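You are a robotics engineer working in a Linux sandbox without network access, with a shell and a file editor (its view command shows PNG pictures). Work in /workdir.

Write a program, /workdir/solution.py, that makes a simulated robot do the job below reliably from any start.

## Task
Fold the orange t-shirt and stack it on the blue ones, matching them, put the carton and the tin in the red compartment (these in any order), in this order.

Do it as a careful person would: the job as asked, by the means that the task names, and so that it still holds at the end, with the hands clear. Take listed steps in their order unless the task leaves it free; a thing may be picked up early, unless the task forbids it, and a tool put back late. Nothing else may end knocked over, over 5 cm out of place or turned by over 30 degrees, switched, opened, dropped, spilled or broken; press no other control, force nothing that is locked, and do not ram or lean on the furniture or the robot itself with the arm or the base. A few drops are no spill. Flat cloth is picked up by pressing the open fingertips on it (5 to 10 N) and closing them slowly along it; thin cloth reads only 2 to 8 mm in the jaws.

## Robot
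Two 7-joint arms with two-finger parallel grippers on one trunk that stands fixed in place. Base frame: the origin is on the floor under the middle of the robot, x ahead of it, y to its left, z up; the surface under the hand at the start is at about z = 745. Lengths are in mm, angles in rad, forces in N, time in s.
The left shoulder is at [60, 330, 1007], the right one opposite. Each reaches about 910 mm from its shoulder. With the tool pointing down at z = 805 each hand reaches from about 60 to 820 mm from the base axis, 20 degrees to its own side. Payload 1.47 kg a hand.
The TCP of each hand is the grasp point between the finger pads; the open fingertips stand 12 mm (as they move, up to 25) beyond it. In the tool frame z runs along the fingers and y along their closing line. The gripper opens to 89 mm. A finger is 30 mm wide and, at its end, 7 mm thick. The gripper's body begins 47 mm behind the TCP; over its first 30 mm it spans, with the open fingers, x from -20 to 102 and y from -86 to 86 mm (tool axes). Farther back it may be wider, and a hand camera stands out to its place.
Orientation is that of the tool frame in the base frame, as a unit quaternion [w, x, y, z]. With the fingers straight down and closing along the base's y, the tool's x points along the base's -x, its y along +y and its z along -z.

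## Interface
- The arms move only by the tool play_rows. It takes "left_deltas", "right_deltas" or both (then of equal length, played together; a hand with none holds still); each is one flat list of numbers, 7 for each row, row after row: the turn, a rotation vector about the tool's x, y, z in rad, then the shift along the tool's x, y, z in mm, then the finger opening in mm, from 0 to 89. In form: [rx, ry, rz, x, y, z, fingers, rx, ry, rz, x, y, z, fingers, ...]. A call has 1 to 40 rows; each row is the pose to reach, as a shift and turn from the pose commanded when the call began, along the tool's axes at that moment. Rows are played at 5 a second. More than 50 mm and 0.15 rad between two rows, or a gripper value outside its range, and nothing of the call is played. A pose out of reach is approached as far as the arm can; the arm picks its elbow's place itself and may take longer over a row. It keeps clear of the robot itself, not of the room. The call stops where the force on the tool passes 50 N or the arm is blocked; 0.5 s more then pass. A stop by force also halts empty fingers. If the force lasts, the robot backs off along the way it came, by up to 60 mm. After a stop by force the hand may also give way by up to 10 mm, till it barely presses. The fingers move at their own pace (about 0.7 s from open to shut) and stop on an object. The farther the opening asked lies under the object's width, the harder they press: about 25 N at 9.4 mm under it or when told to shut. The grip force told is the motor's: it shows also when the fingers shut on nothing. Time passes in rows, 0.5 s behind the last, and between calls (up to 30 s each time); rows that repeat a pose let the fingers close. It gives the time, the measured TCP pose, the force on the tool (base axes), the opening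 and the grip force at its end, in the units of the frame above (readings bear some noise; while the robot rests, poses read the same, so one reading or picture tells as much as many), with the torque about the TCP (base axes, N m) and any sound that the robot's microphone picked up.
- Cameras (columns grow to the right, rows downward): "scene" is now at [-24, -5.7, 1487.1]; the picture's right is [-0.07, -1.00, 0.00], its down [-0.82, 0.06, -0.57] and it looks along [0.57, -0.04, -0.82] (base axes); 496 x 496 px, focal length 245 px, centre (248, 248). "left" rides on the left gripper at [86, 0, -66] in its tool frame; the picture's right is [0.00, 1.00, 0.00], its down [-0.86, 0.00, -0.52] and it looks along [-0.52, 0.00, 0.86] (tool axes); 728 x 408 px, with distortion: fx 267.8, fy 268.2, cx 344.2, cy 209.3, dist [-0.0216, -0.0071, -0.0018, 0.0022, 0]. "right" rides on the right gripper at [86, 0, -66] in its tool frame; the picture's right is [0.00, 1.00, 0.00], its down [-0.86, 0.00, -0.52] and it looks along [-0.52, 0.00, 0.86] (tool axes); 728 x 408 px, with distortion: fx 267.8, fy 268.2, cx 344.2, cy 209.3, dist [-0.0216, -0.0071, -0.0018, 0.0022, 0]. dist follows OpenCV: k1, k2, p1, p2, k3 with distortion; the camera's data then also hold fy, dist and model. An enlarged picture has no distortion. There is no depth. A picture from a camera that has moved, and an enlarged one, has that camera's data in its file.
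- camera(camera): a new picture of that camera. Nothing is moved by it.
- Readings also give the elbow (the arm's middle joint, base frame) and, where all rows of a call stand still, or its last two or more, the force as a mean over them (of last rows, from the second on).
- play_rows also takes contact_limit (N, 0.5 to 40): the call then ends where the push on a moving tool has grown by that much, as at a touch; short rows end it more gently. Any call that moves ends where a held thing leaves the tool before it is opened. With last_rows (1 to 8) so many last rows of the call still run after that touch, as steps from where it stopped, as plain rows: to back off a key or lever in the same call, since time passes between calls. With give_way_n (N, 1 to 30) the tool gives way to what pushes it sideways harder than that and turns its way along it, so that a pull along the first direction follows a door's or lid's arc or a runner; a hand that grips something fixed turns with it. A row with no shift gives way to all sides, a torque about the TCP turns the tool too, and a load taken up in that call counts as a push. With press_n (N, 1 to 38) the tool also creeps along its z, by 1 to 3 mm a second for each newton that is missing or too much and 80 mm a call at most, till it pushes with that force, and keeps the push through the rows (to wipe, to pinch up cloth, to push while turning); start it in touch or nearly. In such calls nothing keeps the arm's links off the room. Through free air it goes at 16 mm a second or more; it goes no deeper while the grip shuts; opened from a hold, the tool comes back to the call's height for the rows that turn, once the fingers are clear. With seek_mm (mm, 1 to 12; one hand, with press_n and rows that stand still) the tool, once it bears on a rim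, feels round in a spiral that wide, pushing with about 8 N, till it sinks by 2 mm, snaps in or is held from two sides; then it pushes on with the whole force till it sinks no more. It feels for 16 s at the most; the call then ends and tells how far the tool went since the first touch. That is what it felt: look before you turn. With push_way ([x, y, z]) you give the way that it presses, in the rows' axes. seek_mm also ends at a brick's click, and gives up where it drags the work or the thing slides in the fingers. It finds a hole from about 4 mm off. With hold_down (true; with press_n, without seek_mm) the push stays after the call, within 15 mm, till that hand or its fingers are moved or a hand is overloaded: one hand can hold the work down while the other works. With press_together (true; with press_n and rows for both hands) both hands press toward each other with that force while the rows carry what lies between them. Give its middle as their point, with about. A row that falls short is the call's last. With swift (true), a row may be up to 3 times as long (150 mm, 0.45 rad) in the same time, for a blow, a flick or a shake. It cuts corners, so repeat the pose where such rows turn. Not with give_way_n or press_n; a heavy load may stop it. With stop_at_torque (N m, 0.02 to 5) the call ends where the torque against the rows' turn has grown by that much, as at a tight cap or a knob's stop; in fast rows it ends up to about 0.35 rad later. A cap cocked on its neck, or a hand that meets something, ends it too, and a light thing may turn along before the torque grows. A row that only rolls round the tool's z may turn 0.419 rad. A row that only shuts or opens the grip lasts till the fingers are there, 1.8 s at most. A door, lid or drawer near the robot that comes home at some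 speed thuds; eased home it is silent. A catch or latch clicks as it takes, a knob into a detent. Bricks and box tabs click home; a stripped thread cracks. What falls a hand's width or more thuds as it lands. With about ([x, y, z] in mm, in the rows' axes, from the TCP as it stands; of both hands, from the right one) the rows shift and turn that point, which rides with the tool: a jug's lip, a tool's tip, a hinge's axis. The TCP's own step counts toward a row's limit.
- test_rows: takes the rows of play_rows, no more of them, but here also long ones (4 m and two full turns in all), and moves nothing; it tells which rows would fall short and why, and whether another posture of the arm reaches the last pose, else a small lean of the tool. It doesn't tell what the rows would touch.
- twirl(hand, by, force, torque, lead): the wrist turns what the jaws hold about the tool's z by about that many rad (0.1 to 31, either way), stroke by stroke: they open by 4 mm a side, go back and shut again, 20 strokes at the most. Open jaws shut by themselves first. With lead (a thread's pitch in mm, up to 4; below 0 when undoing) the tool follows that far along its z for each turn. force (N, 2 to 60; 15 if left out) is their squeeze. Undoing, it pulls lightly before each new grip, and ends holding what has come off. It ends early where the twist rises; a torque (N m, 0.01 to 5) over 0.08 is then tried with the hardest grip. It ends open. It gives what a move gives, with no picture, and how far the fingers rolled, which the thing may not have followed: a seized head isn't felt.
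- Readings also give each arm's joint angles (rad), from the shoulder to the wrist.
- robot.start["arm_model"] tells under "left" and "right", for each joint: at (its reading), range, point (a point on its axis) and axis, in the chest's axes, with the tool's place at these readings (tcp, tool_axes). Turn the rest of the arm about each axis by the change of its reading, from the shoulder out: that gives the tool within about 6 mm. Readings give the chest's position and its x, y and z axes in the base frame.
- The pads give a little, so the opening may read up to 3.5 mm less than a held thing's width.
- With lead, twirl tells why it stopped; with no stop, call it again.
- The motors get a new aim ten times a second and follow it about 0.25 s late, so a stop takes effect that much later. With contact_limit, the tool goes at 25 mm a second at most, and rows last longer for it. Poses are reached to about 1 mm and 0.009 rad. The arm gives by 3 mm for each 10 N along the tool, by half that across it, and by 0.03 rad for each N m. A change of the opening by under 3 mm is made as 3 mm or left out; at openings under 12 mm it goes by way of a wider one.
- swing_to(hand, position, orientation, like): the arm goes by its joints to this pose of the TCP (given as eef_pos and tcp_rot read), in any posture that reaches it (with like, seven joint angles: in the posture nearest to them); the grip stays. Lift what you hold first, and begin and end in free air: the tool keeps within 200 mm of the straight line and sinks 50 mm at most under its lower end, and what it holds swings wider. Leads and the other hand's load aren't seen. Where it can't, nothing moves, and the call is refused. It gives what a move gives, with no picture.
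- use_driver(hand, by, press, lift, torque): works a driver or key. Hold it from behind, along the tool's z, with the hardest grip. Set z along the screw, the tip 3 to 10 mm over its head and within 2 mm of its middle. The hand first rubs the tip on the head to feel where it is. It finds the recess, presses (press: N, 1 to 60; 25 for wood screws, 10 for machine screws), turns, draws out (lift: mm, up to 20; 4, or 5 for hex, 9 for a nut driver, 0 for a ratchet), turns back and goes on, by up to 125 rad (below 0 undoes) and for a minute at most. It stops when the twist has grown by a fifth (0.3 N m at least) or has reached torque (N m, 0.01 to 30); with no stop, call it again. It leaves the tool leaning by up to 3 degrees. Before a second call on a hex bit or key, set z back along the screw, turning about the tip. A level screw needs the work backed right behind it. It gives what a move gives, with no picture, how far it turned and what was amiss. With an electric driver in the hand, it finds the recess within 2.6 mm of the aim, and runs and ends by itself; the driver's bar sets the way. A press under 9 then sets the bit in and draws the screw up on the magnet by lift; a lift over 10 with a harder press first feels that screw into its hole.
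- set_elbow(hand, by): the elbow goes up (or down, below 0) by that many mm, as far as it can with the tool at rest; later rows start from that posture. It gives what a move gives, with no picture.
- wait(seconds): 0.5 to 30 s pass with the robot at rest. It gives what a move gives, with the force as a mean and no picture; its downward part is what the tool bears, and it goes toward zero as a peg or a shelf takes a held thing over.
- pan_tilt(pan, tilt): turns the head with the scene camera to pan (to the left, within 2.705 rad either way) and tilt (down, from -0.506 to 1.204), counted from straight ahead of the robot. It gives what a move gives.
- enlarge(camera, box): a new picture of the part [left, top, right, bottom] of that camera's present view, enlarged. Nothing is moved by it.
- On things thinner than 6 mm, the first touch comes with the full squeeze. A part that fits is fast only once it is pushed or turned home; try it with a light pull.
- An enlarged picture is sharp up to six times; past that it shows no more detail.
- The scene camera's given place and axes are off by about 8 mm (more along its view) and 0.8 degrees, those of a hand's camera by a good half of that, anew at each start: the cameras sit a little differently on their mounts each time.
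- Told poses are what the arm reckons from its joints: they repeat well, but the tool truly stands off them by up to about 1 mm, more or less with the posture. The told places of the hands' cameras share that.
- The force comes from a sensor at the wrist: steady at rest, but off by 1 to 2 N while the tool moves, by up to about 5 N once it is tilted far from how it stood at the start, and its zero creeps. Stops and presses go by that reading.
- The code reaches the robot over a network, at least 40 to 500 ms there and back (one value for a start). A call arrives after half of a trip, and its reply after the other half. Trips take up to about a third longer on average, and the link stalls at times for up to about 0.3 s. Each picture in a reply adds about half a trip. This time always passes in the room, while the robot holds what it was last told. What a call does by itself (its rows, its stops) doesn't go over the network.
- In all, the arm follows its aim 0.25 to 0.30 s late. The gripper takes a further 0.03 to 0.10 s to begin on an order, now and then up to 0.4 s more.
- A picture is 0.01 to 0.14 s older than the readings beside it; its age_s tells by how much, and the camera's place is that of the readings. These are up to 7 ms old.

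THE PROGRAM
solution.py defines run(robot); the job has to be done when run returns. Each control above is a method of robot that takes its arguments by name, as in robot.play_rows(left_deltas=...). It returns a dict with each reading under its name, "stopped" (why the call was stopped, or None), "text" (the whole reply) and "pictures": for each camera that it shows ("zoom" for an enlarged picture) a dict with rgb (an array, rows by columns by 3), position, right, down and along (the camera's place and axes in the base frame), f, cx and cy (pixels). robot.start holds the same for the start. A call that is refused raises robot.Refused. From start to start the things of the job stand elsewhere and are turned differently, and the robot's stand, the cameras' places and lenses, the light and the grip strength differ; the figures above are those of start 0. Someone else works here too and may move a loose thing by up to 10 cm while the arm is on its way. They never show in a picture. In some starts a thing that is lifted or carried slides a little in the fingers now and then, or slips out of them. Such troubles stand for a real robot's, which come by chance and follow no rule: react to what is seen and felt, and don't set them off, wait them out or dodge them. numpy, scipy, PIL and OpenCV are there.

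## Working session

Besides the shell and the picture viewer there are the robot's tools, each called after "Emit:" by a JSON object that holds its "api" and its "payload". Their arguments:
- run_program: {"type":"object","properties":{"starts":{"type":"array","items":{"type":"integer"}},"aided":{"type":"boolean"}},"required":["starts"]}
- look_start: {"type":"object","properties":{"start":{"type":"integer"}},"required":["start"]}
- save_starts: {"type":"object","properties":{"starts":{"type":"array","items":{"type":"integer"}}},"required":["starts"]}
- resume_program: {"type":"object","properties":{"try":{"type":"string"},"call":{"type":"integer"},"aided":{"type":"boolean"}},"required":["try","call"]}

Start 0 reads:
t: 0.0
left_eef_pos: [382.6, 259.9, 1117.1]
left_tcp_rot: [0.0, 0.001, 1.0, 0.0]
left_wrist_force: [0.0, 0.0, 0.0]
left_torque: [0.0, 0.0, 0.0]
left_grip_width: 88.8
left_gripper_force: 0.0
left_joint angles: [1.037, -0.607, -0.555, 2.053, -0.305, 1.621, -2.594]
left_elbow: [17.2, 456.0, 1273.2]
right_eef_pos: [444.0, -130.0, 1045.8]
right_tcp_rot: [0.0, 0.0, 1.0, 0.0]
right_wrist_force: [0.0, 0.0, 0.0]
right_torque: [0.0, 0.0, 0.0]
right_grip_width: 88.8
right_gripper_force: 0.1
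right_joint angles: [0.925, -0.171, -0.408, 1.983, -0.07, 1.318, -2.602]
right_elbow: [75.1, -345.2, 1304.1]
chest position: [0.0, -0.1, 1007.0]
chest axes: [[1.0, 0.0, 0.0], [0.0, 1.0, 0.0], [0.0, 0.0, 1.0]]
head pan, tilt: [-0.073, 0.96]
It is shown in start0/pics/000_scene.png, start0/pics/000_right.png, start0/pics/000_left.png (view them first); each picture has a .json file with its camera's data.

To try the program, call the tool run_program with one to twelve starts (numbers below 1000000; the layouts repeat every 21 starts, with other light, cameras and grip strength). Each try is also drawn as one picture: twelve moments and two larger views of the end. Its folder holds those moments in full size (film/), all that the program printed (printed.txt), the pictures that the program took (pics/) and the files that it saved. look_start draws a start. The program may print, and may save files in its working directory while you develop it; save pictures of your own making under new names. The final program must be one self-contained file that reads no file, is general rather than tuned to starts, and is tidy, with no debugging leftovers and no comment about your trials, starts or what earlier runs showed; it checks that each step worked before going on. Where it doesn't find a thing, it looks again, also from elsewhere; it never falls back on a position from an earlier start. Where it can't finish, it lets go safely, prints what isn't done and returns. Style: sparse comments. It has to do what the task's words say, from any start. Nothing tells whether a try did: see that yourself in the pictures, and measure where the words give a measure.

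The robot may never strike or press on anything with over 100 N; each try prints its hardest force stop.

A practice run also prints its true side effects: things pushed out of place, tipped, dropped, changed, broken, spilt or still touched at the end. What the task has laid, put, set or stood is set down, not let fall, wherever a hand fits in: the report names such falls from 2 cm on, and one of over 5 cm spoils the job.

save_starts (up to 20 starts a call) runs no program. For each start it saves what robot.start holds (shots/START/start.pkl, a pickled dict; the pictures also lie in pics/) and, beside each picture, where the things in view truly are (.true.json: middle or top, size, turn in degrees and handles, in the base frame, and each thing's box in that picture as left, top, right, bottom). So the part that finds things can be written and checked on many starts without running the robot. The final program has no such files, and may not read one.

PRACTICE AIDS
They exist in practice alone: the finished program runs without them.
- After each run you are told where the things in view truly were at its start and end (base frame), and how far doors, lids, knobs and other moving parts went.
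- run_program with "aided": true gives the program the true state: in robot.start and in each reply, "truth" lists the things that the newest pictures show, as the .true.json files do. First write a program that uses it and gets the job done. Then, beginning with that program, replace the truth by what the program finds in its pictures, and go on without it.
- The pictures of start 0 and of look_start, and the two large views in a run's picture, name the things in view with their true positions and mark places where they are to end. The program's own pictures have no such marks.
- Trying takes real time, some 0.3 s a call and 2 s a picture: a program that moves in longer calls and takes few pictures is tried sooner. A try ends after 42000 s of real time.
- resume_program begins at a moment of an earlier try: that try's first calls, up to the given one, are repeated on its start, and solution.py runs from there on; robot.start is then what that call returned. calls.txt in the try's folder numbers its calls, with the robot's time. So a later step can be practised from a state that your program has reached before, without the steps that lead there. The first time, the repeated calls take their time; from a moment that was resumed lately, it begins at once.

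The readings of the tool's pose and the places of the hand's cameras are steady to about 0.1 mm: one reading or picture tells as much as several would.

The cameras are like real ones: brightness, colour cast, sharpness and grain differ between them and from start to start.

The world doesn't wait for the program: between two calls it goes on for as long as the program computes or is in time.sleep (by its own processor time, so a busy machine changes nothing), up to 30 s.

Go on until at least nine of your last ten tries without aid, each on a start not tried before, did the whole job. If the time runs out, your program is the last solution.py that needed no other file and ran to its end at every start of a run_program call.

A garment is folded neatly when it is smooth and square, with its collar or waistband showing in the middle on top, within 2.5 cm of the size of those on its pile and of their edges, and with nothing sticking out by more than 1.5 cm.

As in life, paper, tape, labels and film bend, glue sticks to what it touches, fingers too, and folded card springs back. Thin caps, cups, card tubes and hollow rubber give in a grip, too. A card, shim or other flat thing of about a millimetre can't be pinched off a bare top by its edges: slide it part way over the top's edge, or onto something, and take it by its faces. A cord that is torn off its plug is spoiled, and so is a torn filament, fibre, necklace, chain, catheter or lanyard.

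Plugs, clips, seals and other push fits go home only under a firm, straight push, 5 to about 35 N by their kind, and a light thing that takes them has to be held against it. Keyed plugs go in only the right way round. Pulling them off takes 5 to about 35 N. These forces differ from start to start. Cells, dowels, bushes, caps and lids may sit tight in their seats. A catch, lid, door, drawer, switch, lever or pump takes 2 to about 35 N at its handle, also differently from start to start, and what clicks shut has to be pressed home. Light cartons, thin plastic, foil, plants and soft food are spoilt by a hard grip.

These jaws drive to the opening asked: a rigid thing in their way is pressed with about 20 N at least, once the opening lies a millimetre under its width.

```bash
cd /workdir; ls -laR . | head -50; cat start0/pics/*.json; python3 -c "import sys,numpy,scipy,cv2,PIL;print(sys.version,numpy.__version__,scipy.__version__,cv2.__version__,PIL.__version__)"; nproc; free -g
```

```text
.:
total 16
drwxr-xr-x  4 agent agent 4096 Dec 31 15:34 .
drwxr-xr-x 22 root  root  4096 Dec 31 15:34 ..
drwxr-xr-x  2 agent agent 4096 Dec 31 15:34 pics
drwxr-xr-x  3 agent agent 4096 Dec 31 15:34 start0

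./pics:
total 8
drwxr-xr-x 2 agent agent 4096 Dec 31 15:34 .
drwxr-xr-x 4 agent agent 4096 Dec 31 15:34 ..

./start0:
total 12
drwxr-xr-x 3 agent agent 4096 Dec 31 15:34 .
drwxr-xr-x 4 agent agent 4096 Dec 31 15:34 ..
drwxr-xr-x 2 agent agent 4096 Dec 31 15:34 pics

./start0/pics:
total 1028
drwxr-xr-x 2 agent agent   4096 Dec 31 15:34 .
drwxr-xr-x 3 agent agent   4096 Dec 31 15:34 ..
-rw-r--r-- 1 agent agent    273 Jan  1  1970 000_left.json
-rw-r--r-- 1 agent agent 331832 Jan  1  1970 000_left.png
-rw-r--r-- 1 agent agent    275 Jan  1  1970 000_right.json
-rw-r--r-- 1 agent agent 338768 Jan  1  1970 000_right.png
-rw-r--r-- 1 agent agent    196 Jan  1  1970 000_scene.json
-rw-r--r-- 1 agent agent 355343 Jan  1  1970 000_scene.png
{"position": [295.9, 258.9, 1183.0], "right": [0.0018, 1.0, 0.0012], "down": [0.8563, -0.0021, 0.5166], "along": [0.5166, 0.0002, -0.8563], "f": 267.8, "cx": 344.2, "cy": 209.3, "fy": 268.2, "dist": [-0.0216, -0.0071, -0.0018, 0.0022, 0], "model": "radial", "age_s": 0.026}{"position": [357.2, -130.6, 1111.0], "right": [0.0011, 1.0, 0.0005], "down": [0.8564, -0.0013, 0.5162], "along": [0.5162, -0.0002, -0.8564], "f": 267.8, "cx": 344.2, "cy": 209.3, "fy": 268.2, "dist": [-0.0216, -0.0071, -0.0018, 0.0022, 0], "model": "radial", "age_s": 0.021}{"position": [-24.0, -5.7, 1487.1], "right": [-0.0734, -0.9973, 0.0], "down": [-0.8165, 0.0601, -0.5742], "along": [0.5727, -0.0421, -0.8187], "f": 245.2, "cx": 248.0, "cy": 248.0, "age_s": 0.025}3.13.15 (main, Aug  5 2026, 12:25:43) [GCC 15.3.0] 2.3.5 1.16.1 4.12.0 12.3.0
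2
               total        used        free      shared  buff/cache   available
Mem:               3           0           3           0           0           3
Swap:              0           0           0
```

View /workdir/start0/pics/000_scene.png

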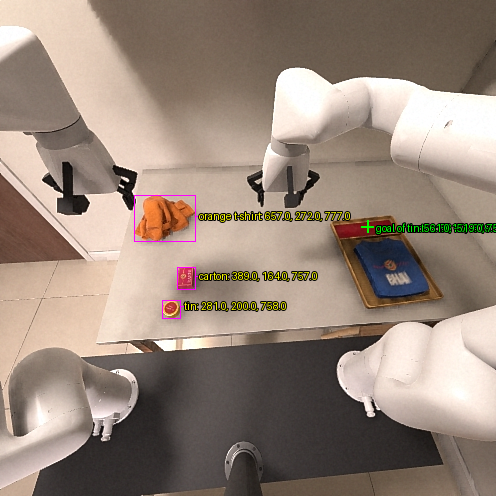

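View /workdir/start0/pics/000_right.png

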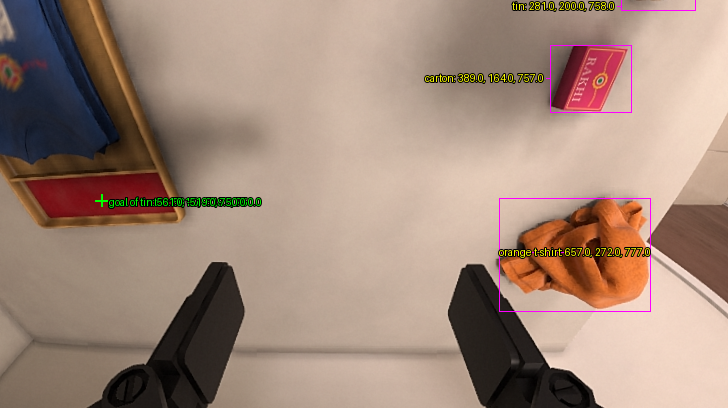

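View /workdir/start0/pics/000_left.png

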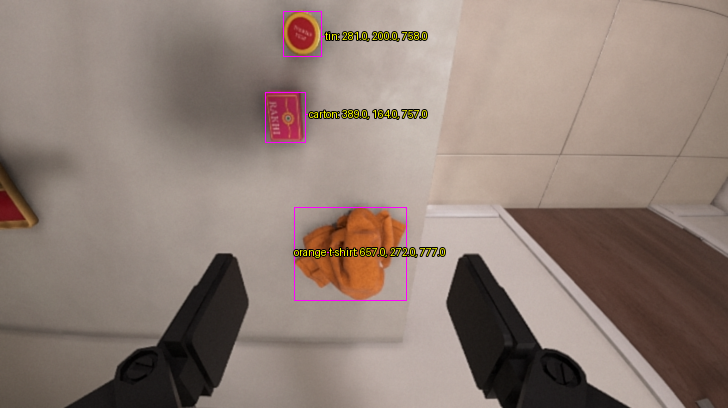

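Emit:
{"api": "save_starts", "payload": {"starts": [0,1,2,3,4,5,6,7,8,9,10,11,12,13,14,15,16,17,18,19]}}

```text
shots/0: start.pkl, pics/000_scene.true.json, pics/000_right.true.json, pics/000_left.true.json
shots/1: start.pkl, pics/000_scene.true.json, pics/000_right.true.json, pics/000_left.true.json
shots/2: start.pkl, pics/000_scene.true.json, pics/000_right.true.json, pics/000_left.true.json
shots/3: start.pkl, pics/000_scene.true.json, pics/000_right.true.json, pics/000_left.true.json
shots/4: start.pkl, pics/000_scene.true.json, pics/000_right.true.json, pics/000_left.true.json
shots/5: start.pkl, pics/000_scene.true.json, pics/000_right.true.json, pics/000_left.true.json
shots/6: start.pkl, pics/000_scene.true.json, pics/000_right.true.json, pics/000_left.true.json
shots/7: start.pkl, pics/000_scene.true.json, pics/000_right.true.json, pics/000_left.true.json
shots/8: start.pkl, pics/000_scene.true.json, pics/000_right.true.json, pics/000_left.true.json
shots/9: start.pkl, pics/000_scene.true.json, pics/000_right.true.json, pics/000_left.true.json
shots/10: start.pkl, pics/000_scene.true.json, pics/000_right.true.json, pics/000_left.true.json
shots/11: start.pkl, pics/000_scene.true.json, pics/000_right.true.json, pics/000_left.true.json
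shots/12: start.pkl, pics/000_scene.true.json, pics/000_right.true.json, pics/000_left.true.json
shots/13: start.pkl, pics/000_scene.true.json, pics/000_right.true.json, pics/000_left.true.json
shots/14: start.pkl, pics/000_scene.true.json, pics/000_right.true.json, pics/000_left.true.json
shots/15: start.pkl, pics/000_scene.true.json, pics/000_right.true.json, pics/000_left.true.json
shots/16: start.pkl, pics/000_scene.true.json, pics/000_right.true.json, pics/000_left.true.json
shots/17: start.pkl, pics/000_scene.true.json, pics/000_right.true.json, pics/000_left.true.json
shots/18: start.pkl, pics/000_scene.true.json, pics/000_right.true.json, pics/000_left.true.json
shots/19: start.pkl, pics/000_scene.true.json, pics/000_right.true.json, pics/000_left.true.json
```

Emit:
{"api": "look_start", "payload": {"start": 1}}

```text
t: 0.0
left_eef_pos: [365.1, 143.7, 1097.6]
left_tcp_rot: [0.0, -0.001, 1.0, 0.0]
left_wrist_force: [0.0, 0.0, 0.0]
left_torque: [0.0, 0.0, 0.0]
left_grip_width: 88.8
left_gripper_force: 0.1
left_joint angles: [1.066, -0.445, -0.396, 2.056, -0.168, 1.501, -2.424]
left_elbow: [38.1, 412.2, 1292.0]
right_eef_pos: [352.9, -169.7, 1106.3]
right_tcp_rot: [0.0, 0.0, 1.0, 0.0]
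right_wrist_force: [0.0, 0.0, 0.0]
right_torque: [0.0, 0.0, 0.0]
right_grip_width: 88.8
right_gripper_force: 0.1
right_joint angles: [1.079, -0.538, -0.414, 2.087, -0.206, 1.552, -2.419]
right_elbow: [26.9, -435.9, 1283.0]
chest position: [0.1, 0.0, 1007.1]
chest axes: [[1.0, 0.0, 0.0], [0.0, 1.0, 0.0], [0.0, 0.0, 1.0]]
head pan, tilt: [-0.164, 0.995]
pictures: runs/002_start1/pics/000_scene.png, runs/002_start1/pics/000_right.png, runs/002_start1/pics/000_left.png
```

```bash
cd /workdir; ls; ls shots/0 shots/0/pics; cat shots/0/pics/000_scene.true.json; echo; cat shots/1/pics/000_scene.true.json; python3 -c "
import pickle
s=pickle.load(open('shots/0/start.pkl','rb'))
for k,v in s.items():
    if k=='pictures':
        for c,p in v.items(): print(c,{a:(b.shape if a=='rgb' else b) for a,b in p.items()})
    else: print(k,repr(v))
"
```

```text
pics
runs
shots
start0
shots/0:
pics
start.pkl

shots/0/pics:
000_left.json
000_left.png
000_left.true.json
000_right.json
000_right.png
000_right.true.json
000_scene.json
000_scene.png
000_scene.true.json
{"time_s": 0.0, "things": [{"name": "orange t-shirt", "centre": [657.0, 272.0, 777.0], "corners": [[564.0, 336.0, 749.0], [689.0, 148.0, 753.0], [750.0, 215.0, 747.0], [600.0, 380.0, 748.0]], "top_z": 856.0, "own_corners": [[578.0, 278.0, 746.0], [651.0, 276.0, 746.0], [693.0, 167.0, 746.0], [613.0, 356.0, 746.0]], "lies_open": 0.21, "neck": [737.0, 238.0, 750.0], "box": [134, 195, 195, 241]}, {"name": "carton", "centre": [389.0, 164.0, 757.0], "size": [70.0, 50.0, 24.0], "yaw": 0.0, "tilt": 0, "foot_top_z": [745.0, 769.0], "box": [177, 267, 195, 289]}, {"name": "red compartment", "top": [561.0, -519.0, 750.0], "size": [248.0, 80.0], "yaw": -86.0}, {"name": "tin", "centre": [281.0, 200.0, 758.0], "size": [50.0, 50.0, 26.0], "yaw":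 -113.0, "tilt": 0, "foot_top_z": [745.0, 771.0], "box": [162, 300, 180, 318]}]}
{"time_s": 0.0, "things": [{"name": "orange t-shirt", "centre": [584.0, 223.0, 777.0], "corners": [[473.0, 242.0, 749.0], [665.0, 124.0, 754.0], [692.0, 210.0, 747.0], [487.0, 297.0, 748.0]], "top_z": 856.0, "own_corners": [[510.0, 195.0, 746.0], [577.0, 224.0, 746.0], [660.0, 142.0, 746.0], [509.0, 280.0, 746.0]], "lies_open": 0.21, "neck": [671.0, 226.0, 750.0], "box": [146, 207, 193, 252]}, {"name": "carton", "centre": [408.0, 127.0, 757.0], "size": [70.0, 50.0, 24.0], "yaw": 75.0, "tilt": 0, "foot_top_z": [745.0, 769.0], "box": [181, 253, 204, 268]}, {"name": "red compartment", "top": [576.0, -590.0, 750.0], "size": [248.0, 80.0], "yaw": -96.0}, {"name": "tin", "centre": [277.0, 171.0, 758.0], "size": [50.0, 50.0, 26.0], "yaw": -82.0, "tilt": 0, "foot_top_z": [745.0, 771.0], "box": [173, 286, 189, 302]}]}stopped None
text 't: 0.0\nleft_eef_pos: [382.6, 259.9, 1117.1]\nleft_tcp_rot: [0.0, 0.001, 1.0, 0.0]\nleft_wrist_force: [0.0, 0.0, 0.0]\nleft_torque: [0.0, 0.0, 0.0]\nleft_grip_width: 88.8\nleft_gripper_force: 0.0\nleft_joint angles: [1.037, -0.607, -0.555, 2.053, -0.305, 1.621, -2.594]\nleft_elbow: [17.2, 456.0, 1273.2]\nright_eef_pos: [444.0, -130.0, 1045.8]\nright_tcp_rot: [0.0, 0.0, 1.0, 0.0]\nright_wrist_force: [0.0, 0.0, 0.0]\nright_torque: [0.0, 0.0, 0.0]\nright_grip_width: 88.8\nright_gripper_force: 0.1\nright_joint angles: [0.925, -0.171, -0.408, 1.983, -0.07, 1.318, -2.602]\nright_elbow: [75.1, -345.2, 1304.1]\nchest position: [0.0, -0.1, 1007.0]\nchest axes: [[1.0, 0.0, 0.0], [0.0, 1.0, 0.0], [0.0, 0.0, 1.0]]\nhead pan, tilt: [-0.073, 0.96]'
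t 0.0
left_eef_pos [382.6, 259.9, 1117.1]
left_tcp_rot [0.0, 0.001, 1.0, 0.0]
left_wrist_force [0.0, 0.0, 0.0]
left_torque [0.0, 0.0, 0.0]
left_grip_width 88.8
left_gripper_force 0.0
left_joint angles [1.037, -0.607, -0.555, 2.053, -0.305, 1.621, -2.594]
left_elbow [17.2, 456.0, 1273.2]
right_eef_pos [444.0, -130.0, 1045.8]
right_tcp_rot [0.0, 0.0, 1.0, 0.0]
right_wrist_force [0.0, 0.0, 0.0]
right_torque [0.0, 0.0, 0.0]
right_grip_width 88.8
right_gripper_force 0.1
right_joint angles [0.925, -0.171, -0.408, 1.983, -0.07, 1.318, -2.602]
right_elbow [75.1, -345.2, 1304.1]
chest position [0.0, -0.1, 1007.0]
chest axes [[1.0, 0.0, 0.0], [0.0, 1.0, 0.0], [0.0, 0.0, 1.0]]
head pan, tilt [-0.073, 0.96]
scene {'position': array([ -24. ,   -5.7, 1487.1]), 'right': array([-0.0734, -0.9973,  0.    ]), 'down': array([-0.8165,  0.0601, -0.5742]), 'along': array([ 0.5727, -0.0421, -0.8187]), 'f': 245.2, 'cx': 248.0, 'cy': 248.0, 'age_s': 0.025, 'rgb': (496, 496, 3)}
right {'position': array([ 357.2, -130.6, 1111. ]), 'right': array([1.1e-03, 1.0e+00, 5.0e-04]), 'down': array([ 0.8564, -0.0013,  0.5162]), 'along': array([ 5.162e-01, -2.000e-04, -8.564e-01]), 'f': 267.8, 'cx': 344.2, 'cy': 209.3, 'fy': 268.2, 'dist': array([-0.0216, -0.0071, -0.0018,  0.0022,  0.    ]), 'model': 'radial', 'age_s': 0.021, 'rgb': (408, 728, 3)}
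left {'position': array([ 295.9,  258.9, 1183. ]), 'right': array([0.0018, 1.    , 0.0012]), 'down': array([ 0.8563, -0.0021,  0.5166]), 'along': array([ 5.166e-01,  2.000e-04, -8.563e-01]), 'f': 267.8, 'cx': 344.2, 'cy': 209.3, 'fy': 268.2, 'dist': array([-0.0216, -0.0071, -0.0018,  0.0022,  0.    ]), 'model': 'radial', 'age_s': 0.026, 'rgb': (408, 728, 3)}
arm_model {'left': {'at': [1.03585, -0.60668, -0.55432, 2.05181, -0.30561, 1.62124, -2.59286], 'range': [[-3.05433, 3.05433], [-2.02458, 2.05949], [-3.05433, 3.05433], [-0.05236, 3.15905], [-3.05433, 3.05433], [-1.65806, 3.10669], [-3.05433, 3.05433]], 'point': [[60.0, 330.0, 0.0], [60.0, 330.0, 0.0], [-25.1, 473.7, 240.7], [17.3, 456.2, 266.2], [318.0, 299.3, 357.0], [318.0, 299.3, 357.0], [382.8, 259.6, 260.0]], 'axis': [[0.0, 0.0, -1.0], [0.8603, 0.5097, 0.0], [0.2906, -0.4905, -0.8216], [0.5111, 0.8054, -0.3001], [-0.8516, 0.5219, -0.0497], [0.5225, 0.8526, 0.0004], [0.0005, -0.0007, 1.0]], 'slides': [False, False, False, False, False, False, False], 'tcp': [382.7, 259.8, 110.2], 'tool_axes': [[-1.0, 0.0011, 0.0005], [0.0011, 1.0, 0.0007], [-0.0005, 0.0007, -1.0]]}, 'right': {'at': [0.92502, -0.17139, -0.40893, 1.98304, -0.06981, 1.31755, -2.60211], 'range': [[-3.05433, 3.05433], [-2.02458, 2.05949], [-3.05433, 3.05433], [-0.05236, 3.15905], [-3.05433, 3.05433], [-1.65806, 3.10669], [-3.05433, 3.05433]], 'point': [[60.0, -330.0, 0.0], [60.0, -330.0, 0.0], [29.9, -369.9, 288.7], [75.2, -344.6, 296.9], [379.1, -169.1, 285.7], [379.1, -169.1, 285.7], [444.3, -130.1, 188.6]], 'axis': [[0.0, 0.0, 1.0], [-0.7987, 0.6018, 0.0], [-0.1026, -0.1362, 0.9853], [-0.497, 0.8651, 0.0678], [0.8306, 0.4969, -0.2514], [-0.5133, 0.8582, 0.0003], [-0.0008, -0.0001, -1.0]], 'slides': [False, False, False, False, False, False, False],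 'tcp': [444.1, -130.1, 38.8], 'tool_axes': [[-1.0, 0.0005, 0.0008], [0.0005, 1.0, -0.0001], [-0.0008, -0.0001, -1.0]]}}
```

View /workdir/runs/002_start1/pics/000_scene.png

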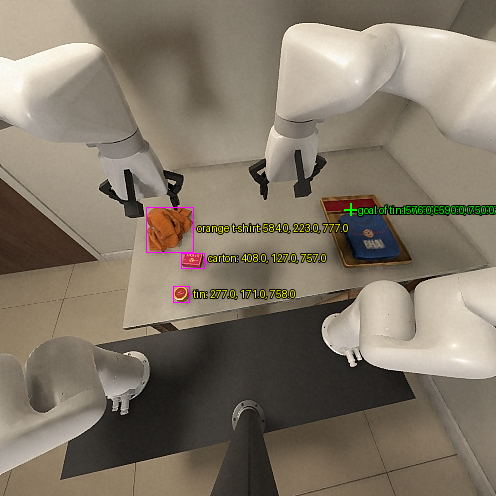

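```bash
cd /workdir; mkdir -p tmp; cat > tmp/m.py <<'E'
import pickle,json,numpy as np,cv2
ims=[]
for i in range(20):
    s=pickle.load(open(f'shots/{i}/start.pkl','rb'))
    im=s['pictures']['scene']['rgb'][120:400].copy()
    cv2.putText(im,str(i),(5,20),0,0.7,(255,0,0),2)
    ims.append(im)
    T={}
    for c in ('scene','left','right'):
        for t in json.load(open(f'shots/{i}/pics/000_{c}.true.json'))['things']: T[t['name']]=t
    print(i,s['left_eef_pos'],s['right_eef_pos'],s['head pan, tilt'])
    for k,t in T.items(): print('   ',{a:b for a,b in t.items() if a not in('box','corners','tilt')})
M=np.vstack([np.hstack(ims[r*4:r*4+4]) for r in range(5)])
cv2.imwrite('tmp/all.png',M[...,::-1])
E
python3 tmp/m.py
```

```text
0 [382.6, 259.9, 1117.1] [444.0, -130.0, 1045.8] [-0.073, 0.96]
    {'name': 'orange t-shirt', 'centre': [657.0, 272.0, 777.0], 'top_z': 856.0, 'own_corners': [[578.0, 278.0, 746.0], [651.0, 276.0, 746.0], [693.0, 167.0, 746.0], [613.0, 356.0, 746.0]], 'lies_open': 0.21, 'neck': [737.0, 238.0, 750.0]}
    {'name': 'carton', 'centre': [389.0, 164.0, 757.0], 'size': [70.0, 50.0, 24.0], 'yaw': 0.0, 'foot_top_z': [745.0, 769.0]}
    {'name': 'red compartment', 'top': [561.0, -519.0, 750.0], 'size': [248.0, 80.0], 'yaw': -86.0}
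    {'name': 'tin', 'centre': [281.0, 200.0, 758.0], 'size': [50.0, 50.0, 26.0], 'yaw': -113.0, 'foot_top_z': [745.0, 771.0]}
1 [365.1, 143.7, 1097.6] [352.9, -169.7, 1106.3] [-0.164, 0.995]
    {'name': 'orange t-shirt', 'centre': [584.0, 223.0, 777.0], 'top_z': 856.0, 'own_corners': [[510.0, 195.0, 746.0], [577.0, 224.0, 746.0], [660.0, 142.0, 746.0], [509.0, 280.0, 746.0]], 'lies_open': 0.21, 'neck': [671.0, 226.0, 750.0]}
    {'name': 'carton', 'centre': [408.0, 127.0, 757.0], 'size': [70.0, 50.0, 24.0], 'yaw': 75.0, 'foot_top_z': [745.0, 769.0]}
    {'name': 'red compartment', 'top': [576.0, -590.0, 750.0], 'size': [248.0, 80.0], 'yaw': -96.0}
    {'name': 'tin', 'centre': [277.0, 171.0, 758.0], 'size': [50.0, 50.0, 26.0], 'yaw': -82.0, 'foot_top_z': [745.0, 771.0]}
2 [377.0, 268.2, 1071.0] [386.7, -63.4, 1059.5] [-0.07, 0.958]
    {'name': 'orange t-shirt', 'centre': [735.0, 321.0, 777.0], 'top_z': 856.0, 'own_corners': [[658.0, 304.0, 746.0], [728.0, 323.0, 746.0], [800.0, 231.0, 746.0], [669.0, 388.0, 746.0]], 'lies_open': 0.21, 'neck': [822.0, 311.0, 750.0]}
    {'name': 'carton', 'centre': [470.0, 251.0, 757.0], 'size': [70.0, 50.0, 24.0], 'yaw': -170.0, 'foot_top_z': [745.0, 769.0]}
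    {'name': 'red compartment', 'top': [607.0, -425.0, 750.0], 'size': [248.0, 80.0], 'yaw': -90.0}
    {'name': 'tin', 'centre': [384.0, 328.0, 758.0], 'size': [50.0, 50.0, 26.0], 'yaw': -70.0, 'foot_top_z': [745.0, 771.0]}
3 [363.6, 145.9, 1102.8] [422.6, -188.1, 1041.3] [-0.183, 0.99]
    {'name': 'orange t-shirt', 'centre': [693.0, 149.0, 777.0], 'top_z': 856.0, 'own_corners': [[618.0, 124.0, 746.0], [686.0, 151.0, 746.0], [767.0, 67.0, 746.0], [620.0, 209.0, 746.0]], 'lies_open': 0.2, 'neck': [780.0, 150.0, 750.0]}
    {'name': 'carton', 'centre': [381.0, 123.0, 757.0], 'size': [70.0, 50.0, 24.0], 'yaw': -125.0, 'foot_top_z': [745.0, 769.0]}
    {'name': 'red compartment', 'top': [566.0, -589.0, 750.0], 'size': [248.0, 80.0], 'yaw': -94.0}
    {'name': 'tin', 'centre': [294.0, 145.0, 758.0], 'size': [50.0, 50.0, 26.0], 'yaw': -98.0, 'foot_top_z': [745.0, 771.0]}
4 [406.8, 220.8, 1097.1] [380.5, -90.8, 1098.3] [-0.065, 0.911]
    {'name': 'orange t-shirt', 'centre': [694.0, 264.0, 777.0], 'top_z': 856.0, 'own_corners': [[615.0, 260.0, 746.0], [687.0, 268.0, 746.0], [743.0, 165.0, 746.0], [639.0, 342.0, 746.0]], 'lies_open': 0.21, 'neck': [778.0, 241.0, 750.0]}
    {'name': 'carton', 'centre': [505.0, 174.0, 757.0], 'size': [70.0, 50.0, 24.0], 'yaw': 158.0, 'foot_top_z': [745.0, 769.0]}
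    {'name': 'red compartment', 'top': [670.0, -536.0, 750.0], 'size': [248.0, 80.0], 'yaw': -92.0}
    {'name': 'tin', 'centre': [373.0, 223.0, 758.0], 'size': [50.0, 50.0, 26.0], 'yaw': -80.0, 'foot_top_z': [745.0, 771.0]}
5 [456.4, 333.8, 1013.8] [455.8, -80.4, 1010.7] [-0.073, 0.871]
    {'name': 'orange t-shirt', 'centre': [663.0, 222.0, 777.0], 'top_z': 856.0, 'own_corners': [[588.0, 248.0, 746.0], [658.0, 227.0, 746.0], [671.0, 111.0, 746.0], [642.0, 314.0, 746.0]], 'lies_open': 0.2, 'neck': [732.0, 169.0, 750.0]}
    {'name': 'carton', 'centre': [435.0, 224.0, 757.0], 'size': [70.0, 50.0, 24.0], 'yaw': 93.0, 'foot_top_z': [745.0, 769.0]}
    {'name': 'red compartment', 'top': [571.0, -489.0, 750.0], 'size': [248.0, 80.0], 'yaw': -92.0}
    {'name': 'tin', 'centre': [283.0, 269.0, 758.0], 'size': [50.0, 50.0, 26.0], 'yaw': -94.0, 'foot_top_z': [745.0, 771.0]}
6 [397.0, 238.0, 1052.1] [385.2, -68.6, 1083.2] [-0.033, 0.932]
    {'name': 'orange t-shirt', 'centre': [653.0, 277.0, 777.0], 'top_z': 856.0, 'own_corners': [[577.0, 300.0, 746.0], [648.0, 282.0, 746.0], [666.0, 167.0, 746.0], [627.0, 368.0, 746.0]], 'lies_open': 0.2, 'neck': [724.0, 227.0, 750.0]}
    {'name': 'carton', 'centre': [432.0, 264.0, 757.0], 'size': [70.0, 50.0, 24.0], 'yaw': -21.0, 'foot_top_z': [745.0, 769.0]}
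    {'name': 'red compartment', 'top': [571.0, -477.0, 750.0], 'size': [248.0, 80.0], 'yaw': -91.0}
    {'name': 'tin', 'centre': [334.0, 256.0, 758.0], 'size': [50.0, 50.0, 26.0], 'yaw': -97.0, 'foot_top_z': [745.0, 771.0]}
7 [383.5, 259.9, 1070.6] [462.1, -26.5, 1074.3] [-0.086, 0.946]
    {'name': 'orange t-shirt', 'centre': [723.0, 288.0, 777.0], 'top_z': 856.0, 'own_corners': [[644.0, 277.0, 746.0], [716.0, 290.0, 746.0], [780.0, 193.0, 746.0], [663.0, 360.0, 746.0]], 'lies_open': 0.2, 'neck': [809.0, 271.0, 750.0]}
    {'name': 'carton', 'centre': [486.0, 326.0, 757.0], 'size': [70.0, 50.0, 24.0], 'yaw': -70.0, 'foot_top_z': [745.0, 769.0]}
    {'name': 'red compartment', 'top': [611.0, -451.0, 750.0], 'size': [248.0, 80.0], 'yaw': -99.0}
    {'name': 'tin', 'centre': [377.0, 308.0, 758.0], 'size': [50.0, 50.0, 26.0], 'yaw': -98.0, 'foot_top_z': [745.0, 771.0]}
8 [423.6, 185.7, 1012.8] [445.8, -123.6, 1009.3] [-0.154, 0.974]
    {'name': 'orange t-shirt', 'centre': [703.0, 184.0, 777.0], 'top_z': 856.0, 'own_corners': [[624.0, 172.0, 746.0], [696.0, 187.0, 746.0], [761.0, 90.0, 746.0], [641.0, 256.0, 746.0]], 'lies_open': 0.21, 'neck': [789.0, 169.0, 750.0]}
    {'name': 'carton', 'centre': [437.0, 217.0, 757.0], 'size': [70.0, 50.0, 24.0], 'yaw': 93.0, 'foot_top_z': [745.0, 769.0]}
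    {'name': 'red compartment', 'top': [634.0, -534.0, 750.0], 'size': [248.0, 80.0], 'yaw': -91.0}
    {'name': 'tin', 'centre': [358.0, 211.0, 758.0], 'size': [50.0, 50.0, 26.0], 'yaw': -62.0, 'foot_top_z': [745.0, 771.0]}
9 [360.3, 289.0, 1096.7] [460.1, -50.4, 1011.6] [0.005, 0.939]
    {'name': 'orange t-shirt', 'centre': [698.0, 376.0, 777.0], 'top_z': 856.0, 'own_corners': [[627.0, 340.0, 746.0], [690.0, 376.0, 746.0], [783.0, 306.0, 746.0], [616.0, 424.0, 746.0]], 'lies_open': 0.2, 'neck': [784.0, 390.0, 750.0]}
    {'name': 'carton', 'centre': [442.0, 365.0, 757.0], 'size': [70.0, 50.0, 24.0], 'yaw': -70.0, 'foot_top_z': [745.0, 769.0]}
    {'name': 'red compartment', 'top': [628.0, -432.0, 750.0], 'size': [248.0, 80.0], 'yaw': -91.0}
    {'name': 'tin', 'centre': [312.0, 289.0, 758.0], 'size': [50.0, 50.0, 26.0], 'yaw': -107.0, 'foot_top_z': [745.0, 771.0]}
    {'name': 'folded blue t-shirt', 'centre': [448.0, -429.0, 781.0], 'size': [189.0, 229.0, 21.0], 'yaw': -91.0, 'foot_top_z': [771.0, 792.0]}
10 [443.0, 372.7, 1067.9] [389.4, -42.9, 1101.6] [-0.112, 0.935]
    {'name': 'orange t-shirt', 'centre': [668.0, 290.0, 777.0], 'top_z': 856.0, 'own_corners': [[592.0, 314.0, 746.0], [663.0, 295.0, 746.0], [679.0, 180.0, 746.0], [644.0, 381.0, 746.0]], 'lies_open': 0.21, 'neck': [739.0, 239.0, 750.0]}
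    {'name': 'carton', 'centre': [408.0, 244.0, 757.0], 'size': [70.0, 50.0, 24.0], 'yaw': -95.0, 'foot_top_z': [745.0, 769.0]}
    {'name': 'red compartment', 'top': [557.0, -475.0, 750.0], 'size': [248.0, 80.0], 'yaw': -90.0}
    {'name': 'tin', 'centre': [325.0, 260.0, 758.0], 'size': [50.0, 50.0, 26.0], 'yaw': -56.0, 'foot_top_z': [745.0, 771.0]}
11 [469.1, 433.0, 1078.3] [462.9, 16.9, 1062.9] [0.054, 0.887]
    {'name': 'orange t-shirt', 'centre': [627.0, 411.0, 777.0], 'top_z': 856.0, 'own_corners': [[551.0, 431.0, 746.0], [622.0, 417.0, 746.0], [645.0, 302.0, 746.0], [599.0, 501.0, 746.0]], 'lies_open': 0.2, 'neck': [701.0, 364.0, 750.0]}
    {'name': 'carton', 'centre': [382.0, 340.0, 757.0], 'size': [70.0, 50.0, 24.0], 'yaw': 6.0, 'foot_top_z': [745.0, 769.0]}
    {'name': 'red compartment', 'top': [574.0, -364.0, 750.0], 'size': [248.0, 80.0], 'yaw': -86.0}
    {'name': 'tin', 'centre': [294.0, 352.0, 758.0], 'size': [50.0, 50.0, 26.0], 'yaw': -58.0, 'foot_top_z': [745.0, 771.0]}
12 [354.7, 297.3, 1092.6] [527.4, -74.0, 1028.2] [-0.089, 0.948]
    {'name': 'orange t-shirt', 'centre': [691.0, 278.0, 777.0], 'top_z': 856.0, 'own_corners': [[614.0, 297.0, 746.0], [685.0, 283.0, 746.0], [708.0, 169.0, 746.0], [661.0, 368.0, 746.0]], 'lies_open': 0.2, 'neck': [764.0, 231.0, 750.0]}
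    {'name': 'carton', 'centre': [375.0, 286.0, 757.0], 'size': [70.0, 50.0, 24.0], 'yaw': 76.0, 'foot_top_z': [745.0, 769.0]}
    {'name': 'red compartment', 'top': [577.0, -465.0, 750.0], 'size': [248.0, 80.0], 'yaw': -85.0}
    {'name': 'tin', 'centre': [285.0, 275.0, 758.0], 'size': [50.0, 50.0, 26.0], 'yaw': -125.0, 'foot_top_z': [745.0, 771.0]}
13 [380.4, 263.3, 1064.0] [446.0, -124.4, 1014.1] [-0.185, 0.979]
    {'name': 'orange t-shirt', 'centre': [665.0, 196.0, 777.0], 'top_z': 856.0, 'own_corners': [[587.0, 180.0, 746.0], [658.0, 198.0, 746.0], [727.0, 104.0, 746.0], [600.0, 264.0, 746.0]], 'lies_open': 0.2, 'neck': [751.0, 185.0, 750.0]}
    {'name': 'carton', 'centre': [388.0, 197.0, 757.0], 'size': [70.0, 50.0, 24.0], 'yaw': -138.0, 'foot_top_z': [745.0, 769.0]}
    {'name': 'red compartment', 'top': [577.0, -470.0, 750.0], 'size': [248.0, 80.0], 'yaw': -89.0}
    {'name': 'tin', 'centre': [299.0, 256.0, 758.0], 'size': [50.0, 50.0, 26.0], 'yaw': -98.0, 'foot_top_z': [745.0, 771.0]}
    {'name': 'folded blue t-shirt', 'centre': [404.0, -473.0, 760.0], 'size': [189.0, 229.0, 21.0], 'yaw': -89.0, 'foot_top_z': [748.0, 772.0]}
    {'name': 'gift tray', 'centre': [443.0, -472.0, 756.0], 'size': [260.0, 360.0, 22.0], 'yaw': -89.0, 'foot_top_z': [745.0, 767.0]}
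14 [387.5, 252.1, 1095.3] [380.6, -91.7, 1104.8] [-0.122, 0.827]
    {'name': 'orange t-shirt', 'centre': [713.0, 245.0, 777.0], 'top_z': 856.0, 'own_corners': [[633.0, 248.0, 746.0], [707.0, 249.0, 746.0], [753.0, 142.0, 746.0], [665.0, 327.0, 746.0]], 'lies_open': 0.2, 'neck': [794.0, 214.0, 750.0]}
    {'name': 'carton', 'centre': [460.0, 168.0, 757.0], 'size': [70.0, 50.0, 24.0], 'yaw': 36.0, 'foot_top_z': [745.0, 769.0]}
    {'name': 'red compartment', 'top': [614.0, -529.0, 750.0], 'size': [248.0, 80.0], 'yaw': -89.0}
    {'name': 'tin', 'centre': [350.0, 233.0, 758.0], 'size': [50.0, 50.0, 26.0], 'yaw': -106.0, 'foot_top_z': [745.0, 771.0]}
15 [422.5, 481.9, 1058.2] [460.1, -56.9, 1117.3] [-0.047, 0.927]
    {'name': 'orange t-shirt', 'centre': [672.0, 324.0, 777.0], 'top_z': 856.0, 'own_corners': [[592.0, 328.0, 746.0], [666.0, 328.0, 746.0], [711.0, 221.0, 746.0], [625.0, 407.0, 746.0]], 'lies_open': 0.2, 'neck': [753.0, 293.0, 750.0]}
    {'name': 'carton', 'centre': [431.0, 332.0, 757.0], 'size': [70.0, 50.0, 24.0], 'yaw': -17.0, 'foot_top_z': [745.0, 769.0]}
    {'name': 'red compartment', 'top': [562.0, -391.0, 750.0], 'size': [248.0, 80.0], 'yaw': -93.0}
    {'name': 'tin', 'centre': [328.0, 305.0, 758.0], 'size': [50.0, 50.0, 26.0], 'yaw': -105.0, 'foot_top_z': [745.0, 771.0]}
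16 [421.4, 191.3, 1044.8] [436.9, -152.1, 1063.2] [-0.131, 0.901]
    {'name': 'orange t-shirt', 'centre': [729.0, 184.0, 777.0], 'top_z': 856.0, 'own_corners': [[655.0, 153.0, 746.0], [721.0, 185.0, 746.0], [809.0, 108.0, 746.0], [651.0, 238.0, 746.0]], 'lies_open': 0.21, 'neck': [815.0, 191.0, 750.0]}
    {'name': 'carton', 'centre': [525.0, 166.0, 757.0], 'size': [70.0, 50.0, 24.0], 'yaw': -166.0, 'foot_top_z': [745.0, 769.0]}
    {'name': 'red compartment', 'top': [670.0, -550.0, 750.0], 'size': [248.0, 80.0], 'yaw': -79.0}
    {'name': 'tin', 'centre': [420.0, 148.0, 758.0], 'size': [50.0, 50.0, 26.0], 'yaw': -101.0, 'foot_top_z': [745.0, 771.0]}
17 [380.0, 264.6, 1108.5] [388.3, -51.7, 1101.9] [0.005, 0.937]
    {'name': 'orange t-shirt', 'centre': [697.0, 306.0, 777.0], 'top_z': 856.0, 'own_corners': [[618.0, 318.0, 746.0], [691.0, 310.0, 746.0], [724.0, 198.0, 746.0], [660.0, 393.0, 746.0]], 'lies_open': 0.2, 'neck': [774.0, 266.0, 750.0]}
    {'name': 'carton', 'centre': [509.0, 294.0, 757.0], 'size': [70.0, 50.0, 24.0], 'yaw': 113.0, 'foot_top_z': [745.0, 769.0]}
    {'name': 'red compartment', 'top': [657.0, -475.0, 750.0], 'size': [248.0, 80.0], 'yaw': -90.0}
    {'name': 'tin', 'centre': [363.0, 240.0, 758.0], 'size': [50.0, 50.0, 26.0], 'yaw': -91.0, 'foot_top_z': [745.0, 771.0]}
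18 [403.6, 227.0, 1062.6] [365.8, -141.2, 1116.8] [-0.154, 0.829]
    {'name': 'orange t-shirt', 'centre': [700.0, 228.0, 777.0], 'top_z': 856.0, 'own_corners': [[622.0, 243.0, 746.0], [694.0, 233.0, 746.0], [724.0, 120.0, 746.0], [665.0, 316.0, 746.0]], 'lies_open': 0.21, 'neck': [776.0, 186.0, 750.0]}
    {'name': 'carton', 'centre': [465.0, 156.0, 757.0], 'size': [70.0, 50.0, 24.0], 'yaw': -142.0, 'foot_top_z': [745.0, 769.0]}
    {'name': 'red compartment', 'top': [623.0, -516.0, 750.0], 'size': [248.0, 80.0], 'yaw': -87.0}
    {'name': 'tin', 'centre': [339.0, 188.0, 758.0], 'size': [50.0, 50.0, 26.0], 'yaw': -102.0, 'foot_top_z': [745.0, 771.0]}
19 [439.1, 146.3, 1047.9] [565.7, -334.3, 1018.7] [-0.236, 0.972]
    {'name': 'orange t-shirt', 'centre': [733.0, 57.0, 777.0], 'top_z': 856.0, 'own_corners': [[659.0, 87.0, 746.0], [728.0, 63.0, 746.0], [736.0, -53.0, 746.0], [715.0, 150.0, 746.0]], 'lies_open': 0.21, 'neck': [799.0, 1.0, 750.0]}
    {'name': 'carton', 'centre': [431.0, 101.0, 757.0], 'size': [70.0, 50.0, 24.0], 'yaw': 16.0, 'foot_top_z': [745.0, 769.0]}
    {'name': 'red compartment', 'top': [634.0, -633.0, 750.0], 'size': [248.0, 80.0], 'yaw': -92.0}
    {'name': 'tin', 'centre': [340.0, 67.0, 758.0], 'size': [50.0, 50.0, 26.0], 'yaw': -93.0, 'foot_top_z': [745.0, 771.0]}
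    {'name': 'folded blue t-shirt', 'centre': [459.0, -630.0, 760.0], 'size': [189.0, 229.0, 21.0], 'yaw': -92.0, 'foot_top_z': [748.0, 772.0]}
    {'name': 'gift tray', 'centre': [500.0, -629.0, 756.0], 'size': [260.0, 360.0, 22.0], 'yaw': -92.0, 'foot_top_z': [745.0, 767.0]}
```

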